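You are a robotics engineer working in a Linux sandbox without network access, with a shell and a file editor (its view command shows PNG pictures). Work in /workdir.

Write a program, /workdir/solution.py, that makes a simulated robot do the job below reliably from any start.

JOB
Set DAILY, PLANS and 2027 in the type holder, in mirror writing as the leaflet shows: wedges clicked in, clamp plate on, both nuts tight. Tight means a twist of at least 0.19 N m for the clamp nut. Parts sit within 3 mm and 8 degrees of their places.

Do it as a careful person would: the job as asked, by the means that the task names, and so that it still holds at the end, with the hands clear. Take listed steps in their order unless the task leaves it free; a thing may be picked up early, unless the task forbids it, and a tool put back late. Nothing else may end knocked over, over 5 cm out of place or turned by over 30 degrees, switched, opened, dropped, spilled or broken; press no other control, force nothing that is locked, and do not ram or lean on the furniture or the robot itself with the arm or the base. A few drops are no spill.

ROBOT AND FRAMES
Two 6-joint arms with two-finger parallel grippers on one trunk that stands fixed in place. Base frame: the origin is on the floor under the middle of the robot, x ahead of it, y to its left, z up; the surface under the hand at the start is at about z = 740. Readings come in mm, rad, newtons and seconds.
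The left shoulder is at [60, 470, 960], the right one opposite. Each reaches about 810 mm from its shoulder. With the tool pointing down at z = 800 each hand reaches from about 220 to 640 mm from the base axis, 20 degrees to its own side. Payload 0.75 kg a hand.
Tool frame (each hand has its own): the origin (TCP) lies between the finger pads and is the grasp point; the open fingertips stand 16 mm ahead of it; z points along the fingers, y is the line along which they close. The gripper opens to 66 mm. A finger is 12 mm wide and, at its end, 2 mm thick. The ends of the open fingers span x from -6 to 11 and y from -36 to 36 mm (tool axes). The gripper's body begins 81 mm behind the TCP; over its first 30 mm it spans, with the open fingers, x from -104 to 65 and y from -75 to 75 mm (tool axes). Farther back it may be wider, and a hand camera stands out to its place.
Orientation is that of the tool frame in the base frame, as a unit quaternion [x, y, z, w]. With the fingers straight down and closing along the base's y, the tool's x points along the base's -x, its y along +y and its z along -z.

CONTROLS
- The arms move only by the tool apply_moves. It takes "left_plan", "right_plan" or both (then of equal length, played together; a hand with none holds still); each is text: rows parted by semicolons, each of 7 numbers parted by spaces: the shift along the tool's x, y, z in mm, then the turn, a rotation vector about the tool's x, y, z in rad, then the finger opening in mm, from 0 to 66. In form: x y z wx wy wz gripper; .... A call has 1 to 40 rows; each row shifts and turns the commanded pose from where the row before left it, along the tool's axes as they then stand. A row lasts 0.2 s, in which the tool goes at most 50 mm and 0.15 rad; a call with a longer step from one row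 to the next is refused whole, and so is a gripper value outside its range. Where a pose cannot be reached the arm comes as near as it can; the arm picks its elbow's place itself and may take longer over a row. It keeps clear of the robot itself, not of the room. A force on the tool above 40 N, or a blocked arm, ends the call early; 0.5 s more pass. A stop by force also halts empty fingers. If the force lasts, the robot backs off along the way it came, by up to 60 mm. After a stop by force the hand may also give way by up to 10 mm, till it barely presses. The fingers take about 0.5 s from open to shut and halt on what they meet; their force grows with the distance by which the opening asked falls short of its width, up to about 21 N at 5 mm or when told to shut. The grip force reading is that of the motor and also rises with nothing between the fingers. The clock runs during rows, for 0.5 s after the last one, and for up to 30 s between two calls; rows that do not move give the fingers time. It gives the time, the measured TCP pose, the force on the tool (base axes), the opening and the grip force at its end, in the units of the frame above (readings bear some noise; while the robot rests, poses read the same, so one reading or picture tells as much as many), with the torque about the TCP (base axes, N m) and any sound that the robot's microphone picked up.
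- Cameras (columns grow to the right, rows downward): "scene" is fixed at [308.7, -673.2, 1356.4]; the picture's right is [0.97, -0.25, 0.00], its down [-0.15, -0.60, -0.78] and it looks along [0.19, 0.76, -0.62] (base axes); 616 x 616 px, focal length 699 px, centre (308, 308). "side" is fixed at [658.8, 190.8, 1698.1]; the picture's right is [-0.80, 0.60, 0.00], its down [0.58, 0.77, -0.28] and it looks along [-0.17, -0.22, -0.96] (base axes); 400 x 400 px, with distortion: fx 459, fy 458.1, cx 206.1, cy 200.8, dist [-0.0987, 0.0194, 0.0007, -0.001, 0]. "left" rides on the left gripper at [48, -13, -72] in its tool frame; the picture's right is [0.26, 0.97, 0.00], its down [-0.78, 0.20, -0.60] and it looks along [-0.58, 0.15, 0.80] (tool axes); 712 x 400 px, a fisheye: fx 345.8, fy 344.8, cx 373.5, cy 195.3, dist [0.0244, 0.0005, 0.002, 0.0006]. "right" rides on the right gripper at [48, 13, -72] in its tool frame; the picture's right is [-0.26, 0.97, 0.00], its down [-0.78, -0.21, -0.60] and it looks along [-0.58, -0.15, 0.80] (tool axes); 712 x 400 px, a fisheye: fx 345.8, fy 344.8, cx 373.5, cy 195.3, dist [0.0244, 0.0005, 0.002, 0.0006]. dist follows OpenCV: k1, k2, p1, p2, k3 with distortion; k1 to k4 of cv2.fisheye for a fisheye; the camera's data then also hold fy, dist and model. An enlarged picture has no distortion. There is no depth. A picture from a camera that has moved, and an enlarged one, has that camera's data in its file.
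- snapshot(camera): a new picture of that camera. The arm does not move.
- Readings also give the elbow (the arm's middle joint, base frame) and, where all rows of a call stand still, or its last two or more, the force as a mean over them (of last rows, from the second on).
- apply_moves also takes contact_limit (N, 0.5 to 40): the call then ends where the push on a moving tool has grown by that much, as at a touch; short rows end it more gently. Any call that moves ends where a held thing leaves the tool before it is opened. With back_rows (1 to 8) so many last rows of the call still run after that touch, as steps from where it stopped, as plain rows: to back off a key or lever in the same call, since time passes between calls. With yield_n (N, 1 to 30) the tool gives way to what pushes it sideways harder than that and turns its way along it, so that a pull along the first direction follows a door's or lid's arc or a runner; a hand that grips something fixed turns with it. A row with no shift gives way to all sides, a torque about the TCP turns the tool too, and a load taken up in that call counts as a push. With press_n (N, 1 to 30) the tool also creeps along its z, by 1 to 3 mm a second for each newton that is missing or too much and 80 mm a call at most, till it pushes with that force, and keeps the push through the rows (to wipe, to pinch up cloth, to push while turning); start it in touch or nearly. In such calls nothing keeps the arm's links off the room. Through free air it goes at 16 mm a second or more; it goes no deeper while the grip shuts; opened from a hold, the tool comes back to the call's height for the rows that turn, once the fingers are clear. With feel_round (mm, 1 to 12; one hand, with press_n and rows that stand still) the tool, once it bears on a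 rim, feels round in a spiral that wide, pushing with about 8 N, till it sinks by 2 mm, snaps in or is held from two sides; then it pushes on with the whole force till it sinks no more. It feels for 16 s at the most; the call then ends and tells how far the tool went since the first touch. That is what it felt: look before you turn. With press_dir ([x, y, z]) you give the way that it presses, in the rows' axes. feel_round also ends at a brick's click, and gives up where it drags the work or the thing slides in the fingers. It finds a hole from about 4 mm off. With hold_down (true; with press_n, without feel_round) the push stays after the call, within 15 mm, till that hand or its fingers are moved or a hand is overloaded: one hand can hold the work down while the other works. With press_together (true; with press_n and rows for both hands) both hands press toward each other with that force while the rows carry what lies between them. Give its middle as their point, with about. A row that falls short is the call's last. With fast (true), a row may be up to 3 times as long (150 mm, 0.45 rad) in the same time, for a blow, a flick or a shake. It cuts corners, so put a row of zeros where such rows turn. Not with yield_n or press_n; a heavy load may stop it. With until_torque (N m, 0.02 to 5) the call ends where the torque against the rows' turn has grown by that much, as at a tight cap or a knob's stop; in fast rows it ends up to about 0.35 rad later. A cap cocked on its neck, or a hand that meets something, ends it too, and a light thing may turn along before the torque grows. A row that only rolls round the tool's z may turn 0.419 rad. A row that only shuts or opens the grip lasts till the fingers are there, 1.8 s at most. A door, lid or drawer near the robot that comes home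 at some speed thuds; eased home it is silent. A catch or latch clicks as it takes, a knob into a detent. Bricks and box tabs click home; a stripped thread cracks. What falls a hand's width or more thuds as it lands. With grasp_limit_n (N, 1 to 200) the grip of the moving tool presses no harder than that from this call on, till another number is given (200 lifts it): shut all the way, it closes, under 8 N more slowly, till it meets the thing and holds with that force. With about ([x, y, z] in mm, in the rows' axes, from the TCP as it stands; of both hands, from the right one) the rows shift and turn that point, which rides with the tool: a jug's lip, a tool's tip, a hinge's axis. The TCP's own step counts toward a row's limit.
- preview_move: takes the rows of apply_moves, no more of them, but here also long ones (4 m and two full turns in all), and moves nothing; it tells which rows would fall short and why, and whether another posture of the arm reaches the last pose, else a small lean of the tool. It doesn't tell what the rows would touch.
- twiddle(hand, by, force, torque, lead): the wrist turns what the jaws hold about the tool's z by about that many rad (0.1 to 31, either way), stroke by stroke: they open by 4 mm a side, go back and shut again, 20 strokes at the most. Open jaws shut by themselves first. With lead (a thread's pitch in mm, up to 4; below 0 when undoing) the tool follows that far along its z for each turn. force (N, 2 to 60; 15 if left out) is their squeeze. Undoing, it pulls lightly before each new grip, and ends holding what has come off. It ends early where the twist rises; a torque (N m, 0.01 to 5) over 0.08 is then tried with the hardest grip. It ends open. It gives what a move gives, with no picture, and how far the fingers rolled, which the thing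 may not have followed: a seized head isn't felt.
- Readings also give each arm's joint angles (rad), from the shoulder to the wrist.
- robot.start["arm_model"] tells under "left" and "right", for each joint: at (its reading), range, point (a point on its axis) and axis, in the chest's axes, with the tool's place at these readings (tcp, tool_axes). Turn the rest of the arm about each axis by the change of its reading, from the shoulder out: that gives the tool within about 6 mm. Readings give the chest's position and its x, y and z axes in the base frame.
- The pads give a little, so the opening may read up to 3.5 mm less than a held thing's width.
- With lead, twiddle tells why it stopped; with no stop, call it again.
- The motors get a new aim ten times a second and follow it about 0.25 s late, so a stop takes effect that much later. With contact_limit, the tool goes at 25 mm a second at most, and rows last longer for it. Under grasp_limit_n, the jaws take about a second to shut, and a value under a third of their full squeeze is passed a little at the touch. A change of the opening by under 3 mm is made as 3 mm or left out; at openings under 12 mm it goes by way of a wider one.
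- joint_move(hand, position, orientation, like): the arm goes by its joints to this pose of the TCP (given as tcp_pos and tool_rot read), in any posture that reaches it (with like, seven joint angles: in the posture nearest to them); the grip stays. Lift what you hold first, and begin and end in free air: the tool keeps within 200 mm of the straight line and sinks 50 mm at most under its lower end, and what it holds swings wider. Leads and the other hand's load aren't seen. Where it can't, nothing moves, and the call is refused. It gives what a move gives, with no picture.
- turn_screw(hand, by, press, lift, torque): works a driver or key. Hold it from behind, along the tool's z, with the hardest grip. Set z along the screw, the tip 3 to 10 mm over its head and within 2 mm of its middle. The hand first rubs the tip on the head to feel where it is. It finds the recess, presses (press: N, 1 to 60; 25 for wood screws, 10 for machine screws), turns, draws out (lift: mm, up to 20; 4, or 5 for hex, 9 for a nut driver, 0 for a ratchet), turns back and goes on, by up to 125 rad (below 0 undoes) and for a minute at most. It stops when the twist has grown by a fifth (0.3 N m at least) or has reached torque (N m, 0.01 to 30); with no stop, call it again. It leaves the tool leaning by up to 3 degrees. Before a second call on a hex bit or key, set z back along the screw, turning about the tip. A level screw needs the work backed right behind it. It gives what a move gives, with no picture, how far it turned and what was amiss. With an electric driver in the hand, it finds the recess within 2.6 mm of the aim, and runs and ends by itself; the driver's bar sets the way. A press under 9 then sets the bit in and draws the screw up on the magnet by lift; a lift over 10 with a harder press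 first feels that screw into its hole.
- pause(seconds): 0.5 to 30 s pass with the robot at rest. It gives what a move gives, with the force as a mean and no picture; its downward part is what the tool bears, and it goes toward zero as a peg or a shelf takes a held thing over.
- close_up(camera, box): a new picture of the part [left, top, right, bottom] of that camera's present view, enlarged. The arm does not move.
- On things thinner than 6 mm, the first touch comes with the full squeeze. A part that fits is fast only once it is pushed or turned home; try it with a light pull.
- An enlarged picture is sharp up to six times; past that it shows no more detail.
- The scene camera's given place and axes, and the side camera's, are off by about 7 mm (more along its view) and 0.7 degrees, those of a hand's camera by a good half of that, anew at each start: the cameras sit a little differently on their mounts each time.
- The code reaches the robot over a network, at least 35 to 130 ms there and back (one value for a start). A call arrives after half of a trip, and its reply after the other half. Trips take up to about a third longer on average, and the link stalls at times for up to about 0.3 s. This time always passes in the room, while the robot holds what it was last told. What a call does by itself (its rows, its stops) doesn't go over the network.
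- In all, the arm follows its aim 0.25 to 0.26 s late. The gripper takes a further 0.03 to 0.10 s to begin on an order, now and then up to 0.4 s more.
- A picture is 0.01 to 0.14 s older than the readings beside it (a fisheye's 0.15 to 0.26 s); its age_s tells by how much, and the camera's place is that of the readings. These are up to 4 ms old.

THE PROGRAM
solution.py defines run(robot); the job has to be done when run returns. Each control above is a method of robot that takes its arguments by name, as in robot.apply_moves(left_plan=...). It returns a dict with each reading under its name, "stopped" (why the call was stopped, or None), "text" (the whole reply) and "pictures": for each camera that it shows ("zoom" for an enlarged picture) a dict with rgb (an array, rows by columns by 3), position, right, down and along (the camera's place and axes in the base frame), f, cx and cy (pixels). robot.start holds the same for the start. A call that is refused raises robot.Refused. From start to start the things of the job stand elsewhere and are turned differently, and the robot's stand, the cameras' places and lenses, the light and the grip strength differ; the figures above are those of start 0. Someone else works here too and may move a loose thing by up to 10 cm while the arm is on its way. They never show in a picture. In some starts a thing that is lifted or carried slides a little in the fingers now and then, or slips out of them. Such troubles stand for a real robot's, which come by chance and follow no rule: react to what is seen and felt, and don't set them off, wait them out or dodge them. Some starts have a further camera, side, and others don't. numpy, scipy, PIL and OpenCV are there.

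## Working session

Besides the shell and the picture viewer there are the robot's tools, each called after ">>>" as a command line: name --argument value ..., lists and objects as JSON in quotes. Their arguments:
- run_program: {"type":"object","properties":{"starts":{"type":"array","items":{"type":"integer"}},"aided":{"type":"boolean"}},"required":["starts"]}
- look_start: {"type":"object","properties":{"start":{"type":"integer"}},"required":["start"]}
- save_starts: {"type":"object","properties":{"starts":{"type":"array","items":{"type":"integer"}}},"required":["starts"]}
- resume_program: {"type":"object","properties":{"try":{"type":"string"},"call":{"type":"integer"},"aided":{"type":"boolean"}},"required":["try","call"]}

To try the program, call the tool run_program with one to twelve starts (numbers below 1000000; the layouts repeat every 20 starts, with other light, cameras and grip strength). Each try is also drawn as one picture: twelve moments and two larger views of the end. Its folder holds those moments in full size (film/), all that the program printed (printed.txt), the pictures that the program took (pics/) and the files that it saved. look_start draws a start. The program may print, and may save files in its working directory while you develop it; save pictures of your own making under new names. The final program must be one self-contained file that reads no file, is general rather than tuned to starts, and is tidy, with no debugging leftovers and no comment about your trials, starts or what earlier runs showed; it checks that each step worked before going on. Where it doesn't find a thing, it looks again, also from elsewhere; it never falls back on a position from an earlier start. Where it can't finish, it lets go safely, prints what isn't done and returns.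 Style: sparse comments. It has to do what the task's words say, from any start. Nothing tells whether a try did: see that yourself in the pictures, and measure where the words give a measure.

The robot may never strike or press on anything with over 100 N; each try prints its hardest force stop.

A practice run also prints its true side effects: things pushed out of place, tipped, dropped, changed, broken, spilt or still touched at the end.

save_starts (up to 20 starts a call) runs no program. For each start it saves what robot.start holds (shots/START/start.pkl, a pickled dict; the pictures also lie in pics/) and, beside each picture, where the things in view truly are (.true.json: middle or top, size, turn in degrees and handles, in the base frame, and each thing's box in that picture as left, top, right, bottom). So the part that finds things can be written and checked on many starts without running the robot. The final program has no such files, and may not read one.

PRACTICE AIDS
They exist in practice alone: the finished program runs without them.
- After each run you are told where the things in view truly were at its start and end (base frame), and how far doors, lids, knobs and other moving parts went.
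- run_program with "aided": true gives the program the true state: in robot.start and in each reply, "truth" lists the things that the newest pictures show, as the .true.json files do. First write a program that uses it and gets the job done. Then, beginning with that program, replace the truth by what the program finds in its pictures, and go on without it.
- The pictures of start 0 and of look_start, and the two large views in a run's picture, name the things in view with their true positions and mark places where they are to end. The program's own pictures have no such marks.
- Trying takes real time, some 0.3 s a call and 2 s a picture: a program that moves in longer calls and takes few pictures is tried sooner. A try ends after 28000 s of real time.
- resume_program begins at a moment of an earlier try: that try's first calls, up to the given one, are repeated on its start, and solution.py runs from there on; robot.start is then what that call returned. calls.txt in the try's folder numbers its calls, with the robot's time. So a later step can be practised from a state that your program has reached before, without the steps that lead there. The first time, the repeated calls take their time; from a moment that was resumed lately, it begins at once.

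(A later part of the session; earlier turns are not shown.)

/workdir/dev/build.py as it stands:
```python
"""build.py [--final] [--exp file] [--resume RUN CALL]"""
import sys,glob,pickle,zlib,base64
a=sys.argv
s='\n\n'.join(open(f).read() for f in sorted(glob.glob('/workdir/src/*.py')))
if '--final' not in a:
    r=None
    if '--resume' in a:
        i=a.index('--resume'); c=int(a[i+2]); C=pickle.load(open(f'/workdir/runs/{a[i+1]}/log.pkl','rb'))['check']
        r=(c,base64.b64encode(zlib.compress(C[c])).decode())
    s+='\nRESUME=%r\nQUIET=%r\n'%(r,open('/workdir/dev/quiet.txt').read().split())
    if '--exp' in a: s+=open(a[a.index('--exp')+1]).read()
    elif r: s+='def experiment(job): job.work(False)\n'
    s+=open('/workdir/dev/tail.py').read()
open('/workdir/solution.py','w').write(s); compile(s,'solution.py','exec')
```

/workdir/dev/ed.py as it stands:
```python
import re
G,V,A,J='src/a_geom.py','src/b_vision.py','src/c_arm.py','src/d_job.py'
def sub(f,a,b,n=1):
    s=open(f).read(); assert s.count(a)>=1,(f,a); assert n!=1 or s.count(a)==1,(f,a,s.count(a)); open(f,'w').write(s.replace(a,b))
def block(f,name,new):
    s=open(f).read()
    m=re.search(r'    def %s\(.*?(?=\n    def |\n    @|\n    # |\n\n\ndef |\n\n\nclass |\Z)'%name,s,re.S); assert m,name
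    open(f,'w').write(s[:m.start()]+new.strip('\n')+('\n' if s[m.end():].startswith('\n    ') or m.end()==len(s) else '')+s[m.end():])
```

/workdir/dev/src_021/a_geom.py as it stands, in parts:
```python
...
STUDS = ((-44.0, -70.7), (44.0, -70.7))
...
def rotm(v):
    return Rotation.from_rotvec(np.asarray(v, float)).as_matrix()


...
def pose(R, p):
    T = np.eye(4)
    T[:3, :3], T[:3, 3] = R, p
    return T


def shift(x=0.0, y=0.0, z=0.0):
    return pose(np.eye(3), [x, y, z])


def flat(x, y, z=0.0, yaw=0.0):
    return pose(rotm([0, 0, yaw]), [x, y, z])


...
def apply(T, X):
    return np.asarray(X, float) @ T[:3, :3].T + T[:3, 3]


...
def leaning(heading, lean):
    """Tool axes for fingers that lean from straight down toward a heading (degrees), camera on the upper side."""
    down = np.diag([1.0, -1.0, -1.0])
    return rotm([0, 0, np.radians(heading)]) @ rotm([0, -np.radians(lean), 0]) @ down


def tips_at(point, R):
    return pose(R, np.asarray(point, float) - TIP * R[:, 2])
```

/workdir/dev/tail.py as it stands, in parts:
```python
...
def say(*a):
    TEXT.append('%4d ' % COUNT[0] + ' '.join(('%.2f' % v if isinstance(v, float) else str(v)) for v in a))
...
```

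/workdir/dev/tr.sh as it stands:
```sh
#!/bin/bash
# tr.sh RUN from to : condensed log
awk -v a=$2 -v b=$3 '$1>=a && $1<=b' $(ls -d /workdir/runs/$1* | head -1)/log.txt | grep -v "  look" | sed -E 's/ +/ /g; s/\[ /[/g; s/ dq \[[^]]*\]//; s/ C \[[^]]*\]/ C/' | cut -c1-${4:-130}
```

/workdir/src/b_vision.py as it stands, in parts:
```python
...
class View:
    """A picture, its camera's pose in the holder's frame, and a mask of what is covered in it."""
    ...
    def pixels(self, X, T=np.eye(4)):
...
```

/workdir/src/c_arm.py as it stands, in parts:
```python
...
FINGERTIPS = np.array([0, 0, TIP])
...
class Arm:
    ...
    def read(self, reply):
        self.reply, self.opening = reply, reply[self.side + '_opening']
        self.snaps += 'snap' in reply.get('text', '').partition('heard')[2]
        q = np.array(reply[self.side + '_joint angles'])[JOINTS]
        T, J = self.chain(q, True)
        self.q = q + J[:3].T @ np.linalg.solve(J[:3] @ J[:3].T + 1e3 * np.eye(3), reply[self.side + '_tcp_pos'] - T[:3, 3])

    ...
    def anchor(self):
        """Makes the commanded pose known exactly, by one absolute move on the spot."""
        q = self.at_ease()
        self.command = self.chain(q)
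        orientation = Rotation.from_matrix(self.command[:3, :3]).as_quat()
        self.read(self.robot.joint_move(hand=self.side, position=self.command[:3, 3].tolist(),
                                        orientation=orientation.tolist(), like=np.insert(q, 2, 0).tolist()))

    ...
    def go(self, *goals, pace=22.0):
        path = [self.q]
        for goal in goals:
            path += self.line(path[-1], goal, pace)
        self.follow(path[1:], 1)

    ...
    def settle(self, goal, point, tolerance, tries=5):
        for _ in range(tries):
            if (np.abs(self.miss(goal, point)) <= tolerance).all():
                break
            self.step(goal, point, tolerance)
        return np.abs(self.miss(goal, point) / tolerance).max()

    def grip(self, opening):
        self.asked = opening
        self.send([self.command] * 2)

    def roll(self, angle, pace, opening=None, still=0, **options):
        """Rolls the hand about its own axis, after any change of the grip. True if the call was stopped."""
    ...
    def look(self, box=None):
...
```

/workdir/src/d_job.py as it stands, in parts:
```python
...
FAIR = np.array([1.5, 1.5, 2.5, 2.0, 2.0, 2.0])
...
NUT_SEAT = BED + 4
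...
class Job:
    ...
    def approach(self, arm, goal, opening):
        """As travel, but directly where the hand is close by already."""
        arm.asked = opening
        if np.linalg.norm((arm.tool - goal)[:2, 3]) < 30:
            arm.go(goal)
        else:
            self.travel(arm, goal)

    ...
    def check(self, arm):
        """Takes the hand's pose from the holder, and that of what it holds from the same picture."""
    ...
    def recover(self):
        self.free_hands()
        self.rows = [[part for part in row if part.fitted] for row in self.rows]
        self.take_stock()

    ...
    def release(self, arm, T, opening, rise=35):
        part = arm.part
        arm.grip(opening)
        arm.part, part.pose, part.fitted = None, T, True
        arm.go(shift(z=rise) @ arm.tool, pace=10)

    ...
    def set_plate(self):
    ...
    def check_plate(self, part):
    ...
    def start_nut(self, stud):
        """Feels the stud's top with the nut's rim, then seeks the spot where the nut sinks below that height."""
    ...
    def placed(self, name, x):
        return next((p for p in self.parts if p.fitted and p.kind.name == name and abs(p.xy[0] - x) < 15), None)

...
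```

View /tmp/m.png

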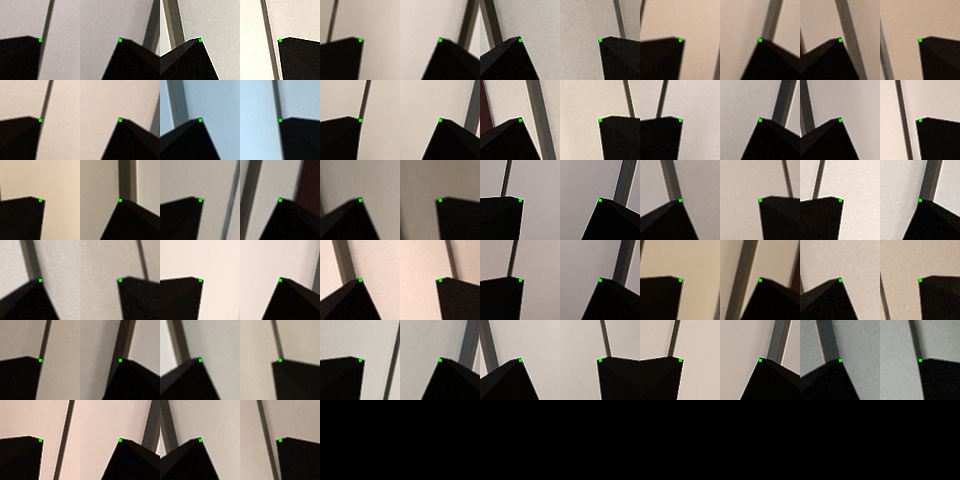

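```bash
cd /workdir; cat > dev/e7.py <<'E'
def experiment(job):
    job.recover()
    plate = job.set_plate(); job.check_plate(plate)
    part = job.start_nut(STUDS[0]); arm = job.right; stroke = 2.4
    x, y = (apply(flat(*arm.state[6:10]), part.pose[:3, 3]) - arm.points[0])[:2]
    R = leaning(np.degrees(np.arctan2(y, x) - arm.state[9]), 0) @ rotm([0, 0, np.pi / 2 - stroke / 2])
    goal = tips_at([*part.xy, NUT_SEAT + 4], R)
    job.approach(arm, shift(z=35) @ goal, 36); arm.go(shift(z=24) @ goal); job.check(arm)
    arm.settle(shift(z=18) @ goal, FINGERTIPS, FAIR, 4)
    tol = np.array([1.3, 1.3, 1.8, 2, 2, 3])
    def pic(tag):
        v = View(PIC, arm.tool @ arm.mount); u = v.pixels([[*part.xy, 42]])[0]
        arm.look([int(u[0] - 75), int(u[1] - 75), int(u[0] + 75), int(u[1] + 75)])
        say('PIC', tag, 'q %.3f M %.2f open %.1f' % (arm.q[5], arm.torque, arm.opening), apply(arm.tool, FINGERTIPS), (arm.reply['stopped'] or '')[:45])
    PIC = arm.look().picture
    for k in range(15):
        arm.settle(goal, FINGERTIPS, tol, 8); arm.grip(0); arm.roll(stroke, 0.2); arm.roll(-stroke, 0.4, 34)
    job.placed('nut', 0); job.release.__name__
    arm.settle(goal, FINGERTIPS, tol, 8); arm.grip(0); arm.roll(1.6, 0.2); pic('1.6')
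    n = 0
    for k in range(16):
        arm.roll(0.08, 0.04); pic('step')
        n += arm.torque > 0.2
        if n >= 3: break
    def regrip(a):
        arm.grip(36); arm.anchor(); arm.settle(goal @ flat(0, 0, 0, a), FINGERTIPS, tol, 8); pic('open'); arm.grip(0)
    for pace in (0.02, 0.05, 0.1, 0.3):
        regrip(1.0); arm.roll(0.299, pace); pic('brisk %.2f' % pace)
    for thr in (0.19, 0.24):
        regrip(1.0); arm.roll(0.3, 0.01, until_torque=thr); pic('fwd %.2f' % thr)
    regrip(1.0); arm.roll(-0.299, 0.1); pic('reverse')
    regrip(1.0); arm.roll(-0.299, 0.1); pic('reverse')
    regrip(1.0); arm.read(job.robot.twiddle(hand='right', by=1.2, force=30, torque=0.25)); say(arm.reply['text'][:300]); arm.asked = 36; arm.anchor()
    regrip(1.0); arm.roll(0.299, 0.1); pic('brisk')
    regrip(1.0); arm.grip(36)
    arm.go(shift(z=40) @ arm.tool, pace=10)
E
python3 dev/build.py --exp dev/e7.py; dev/tr.sh 022_start14 70 135 150 | grep -v " det " | cut -c1-125 | head -75
```

```text
 70 mv r 3 tip [46.5 -4.6 43.4] err [0.7 0.3 1.1]
 71 mv r 3 tip [46.4 -4.4 37.3] err [1.1 0.4 2.0] C part [48.5 -8.0 19.9]
 72 mv r 3 tip [42.5 -5.8 34.9] err [0.9 -0.9 0.2] C part [44.2 -9.5 17.5]
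 73 mv r 8 tip [44.5 -6.0 31.6] err [1.0 -1.1 2.2] C part [44.6 -9.8 14.2]
 73 == slide right 0
 74 mv r 4 tip [44.7 5.7 31.6] err [-0.2 -2.1 3.2] C part [44.7 2.0 14.2]
 75 mv r 4 tip [44.9 17.1 31.6] err [0.1 -2.2 3.2] C part [45.0 13.5 14.2]
 76 mv r 3 tip [44.8 25.7 31.8] err [0.1 -0.7 3.4] C part [44.8 22.2 14.3]
 77 reg r True 392 0.71 d [0.4 0.1 -0.1] [-0.1 -0.0 -0.0]
 77 fit L [45.3 22.2 14.1] [0.2 -0.4 -0.7] moved [0.0 0.0 0.1] 0.98
 77 == release right 34
 78 grip r 34 34.40 0.10
 79 mv r 6 tip [44.5 31.9 70.3] err [0.3 0.1 3.1]
 79 == set_type 0 I
 79 == pick right I
 80 mv r 26 tip [22.6 -321.3 50.8] err [1.6 -0.4 0.8]
 81 fit I [16.4 -324.9 1.3] [-0.0 0.0 -0.4] moved [-0.2 0.3 1.3] 0.98
 82 mv r 3 tip [19.2 -323.5 40.9] err [2.2 -1.5 1.9]
 83 mv r 3 tip [17.1 -323.2 39.2] err [0.7 -0.5 -0.4]
 84 mv r 3 tip [17.3 -322.7 22.3] err [0.6 -0.7 0.0]
 85 mv r 3 tip [17.2 -321.3 20.1] err [0.9 0.6 0.6]
 86 grip r 0 24.30 27.90
 86 == lower_into_channel right 45.00 -3.84
 87 mv r 22 tip [42.9 -0.8 71.2] err [-2.6 -0.5 -4.9]
 88 reg r True 467 0.82 d [-0.3 0.2 -0.2] [0.1 0.1 -0.0]
 88 fit I [44.4 -4.6 52.3] [-0.3 -6.2 -0.2] moved [0.4 -0.2 -0.1] 0.98
 89 mv r 3 tip [44.6 -0.7 67.4] err [-1.1 -0.8 -1.9]
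 90 mv r 3 tip [44.7 0.0 45.8] err [-1.1 -0.2 -1.4]
 91 reg r True 387 0.74 d [0.1 -0.2 0.0] [-0.0 0.2 0.0]
 91 fit I [46.6 -4.3 27.1] [-0.6 -6.4 -0.1] moved [0.0 0.0 -0.1] 0.98
 92 mv r 3 tip [46.5 0.3 46.3] err [0.6 0.5 2.5]
 93 mv r 3 tip [45.1 -0.5 43.4] err [-0.9 -0.4 -0.3]
 94 mv r 3 tip [46.1 0.7 37.8] err [0.7 0.5 1.1] C part [48.0 -3.2 19.0]
 95 mv r 3 tip [43.1 0.2 37.0] err [1.3 0.6 0.4] C part [44.9 -3.8 18.2]
 96 mv r 8 tip [44.3 -0.6 32.7] err [0.4 -0.9 1.9] C part [44.1 -4.9 13.9]
 96 == slide right 0
 97 mv r 4 tip [45.0 8.9 32.3] err [-0.6 -3.1 2.3] C part [44.4 5.4 13.4]
 98 mv r 5 tip [45.1 20.7 32.1] err [-0.1 -2.5 2.2] C part [44.8 16.9 13.1]
 99 mv r 3 tip [45.1 21.2 32.2] err [0.2 -3.4 2.3] C part [44.8 17.5 13.2]
 100 reg r True 363 0.70 d [0.1 -0.1 0.5] [-0.1 0.0 -0.1]
 100 fit I [45.0 17.4 13.7] [0.3 -0.1 -0.3] moved [0.1 0.1 -0.0] 0.98
 100 == release right 34
 101 grip r 34 34.40 0.00
 102 mv r 6 tip [41.9 30.4 69.7] err [-1.5 0.7 1.3]
 102 == set_type 0 A
 102 == close_row 0
 102 == pick left I
 103 mv r 21 tip [-68.7 -289.3 140.0] err [1.3 0.7 0.0]
 105 mv l 19 tip [44.4 15.2 60.7] err [-0.6 0.8 -1.3]
 106 reg l True 470 0.82 d [0.7 -0.1 -1.6] [-1.0 0.6 -0.2]
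 106 fit I [45.4 16.0 14.3] [-0.0 0.0 -0.3] moved [0.4 0.7 2.3] 0.98
 107 mv l 3 tip [44.1 14.3 47.4] err [-1.3 1.3 -2.6]
 108 mv l 3 tip [47.2 12.6 35.9] err [1.8 -0.6 2.8]
 109 mv l 3 tip [44.7 13.8 28.1] err [-0.9 0.8 -1.9]
 110 mv l 3 tip [45.1 12.2 28.7] err [-0.4 -0.4 -0.3]
 111 grip l 0 24.30 28.10
 111 == slide left 0
 112 mv l 4 tip [44.6 24.6 29.3] err [-0.7 -1.6 1.6] C part [44.7 28.7 12.6]
 113 mv l 3 tip [44.7 25.8 29.3] err [-1.0 -1.5 1.9] C part [44.7 30.3 12.7]
 114 reg l True 317 0.68 d [0.3 0.5 0.1] [-0.4 -0.3 -0.2]
 114 fit I [44.7 29.4 12.9] [1.9 -0.4 -0.6] moved [0.3 0.1 0.0] 0.99
 114 == release left 34
 115 grip l 34 34.80 0.80
 116 mv l 6 tip [52.6 34.0 66.8] err [1.9 -2.0 4.6]
 116 PRINT Trouble: there is no room for A
 117 == recover
 119 mv l 4 tip [53.4 33.4 82.7] err [0.9 -0.6 4.1]
 120 == take_stock
 120 == take_bearings left
 121 mv l 5 tip [0.9 15.1 107.8] err [0.9 0.1 -2.2]
 122 reg l True 820 0.86 d [-0.9 -0.1 -0.0] [-0.1 0.1 -0.1]
 122 == survey left ((-12, 190), (-12, 285), (115, 215))
 123 mv l 11 tip [-11.1 190.7 151.1] err [0.9 0.7 1.1]
 125 mv l 7 tip [-12.6 284.9 150.5] err [-0.6 -0.1 0.5]
 127 mv l 11 tip [114.4 214.3 148.8] err [-0.6 -0.7 -1.2]
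```

>>> run_program --starts '[0,11]'

```text
start 0: the program ran to its end; ended at 473 s after 283 calls; force stops 0; side effects: none; picture: runs/024_start0/film.png
truly, at the start (base frame, mm): type holder middle [485.0, 0.0, 769.0], turned -90.0 degrees; letter y block middle [440.0, -208.0, 764.0], turned -90.0 degrees; letter l block middle [440.0, 266.0, 764.0], turned -90.0 degrees; letter i block middle [505.0, -324.0, 764.0], turned -90.0 degrees; letter a block middle [505.0, 150.0, 764.0], turned -90.0 degrees; letter d block middle [440.0, -324.0, 764.0], turned -90.0 degrees; letter s block middle [440.0, 150.0, 764.0], turned -90.0 degrees; letter n block middle [505.0, -208.0, 764.0], turned -90.0 degrees; letter a block middle [505.0, 266.0, 764.0], turned -90.0 degrees; letter l block middle [440.0, -150.0, 764.0], turned -90.0 degrees; letter p block middle [440.0, 324.0, 764.0], turned -90.0 degrees; figure seven block middle [505.0, -266.0, 764.0], turned -90.0 degrees; figure two block middle [505.0, 208.0, 764.0], turned -90.0 degrees; figure zero block middle [440.0, -266.0, 764.0], turned -90.0 degrees; figure two block middle [440.0, 208.0, 764.0], turned -90.0 degrees; clamp plate middle [606.0, 220.0, 757.0], turned 0.0 degrees
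truly, at the end (base frame, mm): type holder middle [483.0, -1.0, 769.0], turned -91.0 degrees; letter y block middle [440.0, -208.0, 764.0], turned -90.0 degrees; letter l block middle [440.0, 266.0, 764.0], turned -90.0 degrees; letter i block middle [505.0, -324.0, 764.0], turned -90.0 degrees; letter a block middle [505.0, 150.0, 764.0], turned -90.0 degrees; letter d block middle [440.0, -324.0, 764.0], turned -90.0 degrees; letter s block middle [440.0, 150.0, 764.0], turned -90.0 degrees; letter n block middle [505.0, -208.0, 764.0], turned -90.0 degrees; letter a block middle [505.0, 266.0, 764.0], turned -90.0 degrees; letter l block middle [440.0, -150.0, 764.0], turned -90.0 degrees; letter p block middle [440.0, 324.0, 764.0], turned -90.0 degrees; figure seven block middle [505.0, -266.0, 764.0], turned -90.0 degrees; figure two block middle [505.0, 208.0, 764.0], turned -90.0 degrees; figure zero block middle [440.0, -266.0, 764.0], turned -90.0 degrees; figure two block middle [440.0, 208.0, 764.0], turned -90.0 degrees; clamp plate middle [482.0, -57.0, 785.0], turned -91.0 degrees
calls 283 real 1008 cpu 13

start 11: the program ran to its end; ended at 393 s after 249 calls; force stops 0; side effects: ty nut1 is still touched; picture: runs/024_start11/film.png
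truly, at the start (base frame, mm): type holder middle [479.0, -5.0, 769.0], turned -90.0 degrees; letter y block middle [432.0, -213.0, 764.0], turned -90.0 degrees; letter l block middle [436.0, 261.0, 764.0], turned -90.0 degrees; letter i block middle [496.0, -329.0, 764.0], turned -90.0 degrees; letter a block middle [500.0, 145.0, 764.0], turned -90.0 degrees; letter d block middle [431.0, -329.0, 764.0], turned -90.0 degrees; letter s block middle [435.0, 145.0, 764.0], turned -90.0 degrees; letter n block middle [497.0, -213.0, 764.0], turned -90.0 degrees; letter a block middle [501.0, 261.0, 764.0], turned -90.0 degrees; letter l block middle [433.0, -155.0, 764.0], turned -90.0 degrees; letter p block middle [436.0, 319.0, 764.0], turned -90.0 degrees; figure seven block middle [497.0, -271.0, 764.0], turned -90.0 degrees; figure two block middle [500.0, 203.0, 764.0], turned -90.0 degrees; figure zero block middle [432.0, -271.0, 764.0], turned -90.0 degrees; figure two block middle [435.0, 203.0, 764.0], turned -90.0 degrees; clamp plate middle [601.0, 214.0, 757.0], turned 0.0 degrees
truly, at the end (base frame, mm): type holder middle [474.0, -5.0, 769.0], turned -93.0 degrees; letter y block middle [433.0, -212.0, 764.0], turned -90.0 degrees; letter l block middle [436.0, 262.0, 764.0], turned -90.0 degrees; letter i block middle [497.0, -329.0, 764.0], turned -90.0 degrees; letter a block middle [500.0, 145.0, 764.0], turned -90.0 degrees; letter d block middle [432.0, -328.0, 764.0], turned -90.0 degrees; letter s block middle [435.0, 146.0, 764.0], turned -90.0 degrees; letter n block middle [498.0, -213.0, 764.0], turned -90.0 degrees; letter a block middle [501.0, 261.0, 764.0], turned -90.0 degrees; letter l block middle [433.0, -154.0, 764.0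], turned -90.0 degrees; letter p block middle [436.0, 320.0, 764.0], turned -90.0 degrees; figure seven block middle [497.0, -271.0, 764.0], turned -90.0 degrees; figure two block middle [501.0, 203.0, 764.0], turned -90.0 degrees; figure zero block middle [432.0, -270.0, 764.0], turned -90.0 degrees; figure two block middle [436.0, 204.0, 764.0], turned -90.0 degrees; clamp plate middle [470.0, -62.0, 785.0], turned -93.0 degrees
  raise Interrupted(self.reply['stopped'] or 'a pose was out of reach')
<run_path>.Interrupted: stopped in row 2 (right hand): the held thing left the tool; the commanded pose is now the measured one

calls 249 real 833 cpu 13
```

```bash
cd /workdir && ls && wc -l src/*.py && ls runs | tail -8
```

```text
dev
pics
runs
shots
solution.py
src
start0
  116 src/a_geom.py
  327 src/b_vision.py
  255 src/c_arm.py
  630 src/d_job.py
 1328 total
022_start6
022_start8
023_start0
023_start1
023_start11
023_start8
024_start0
024_start11
```

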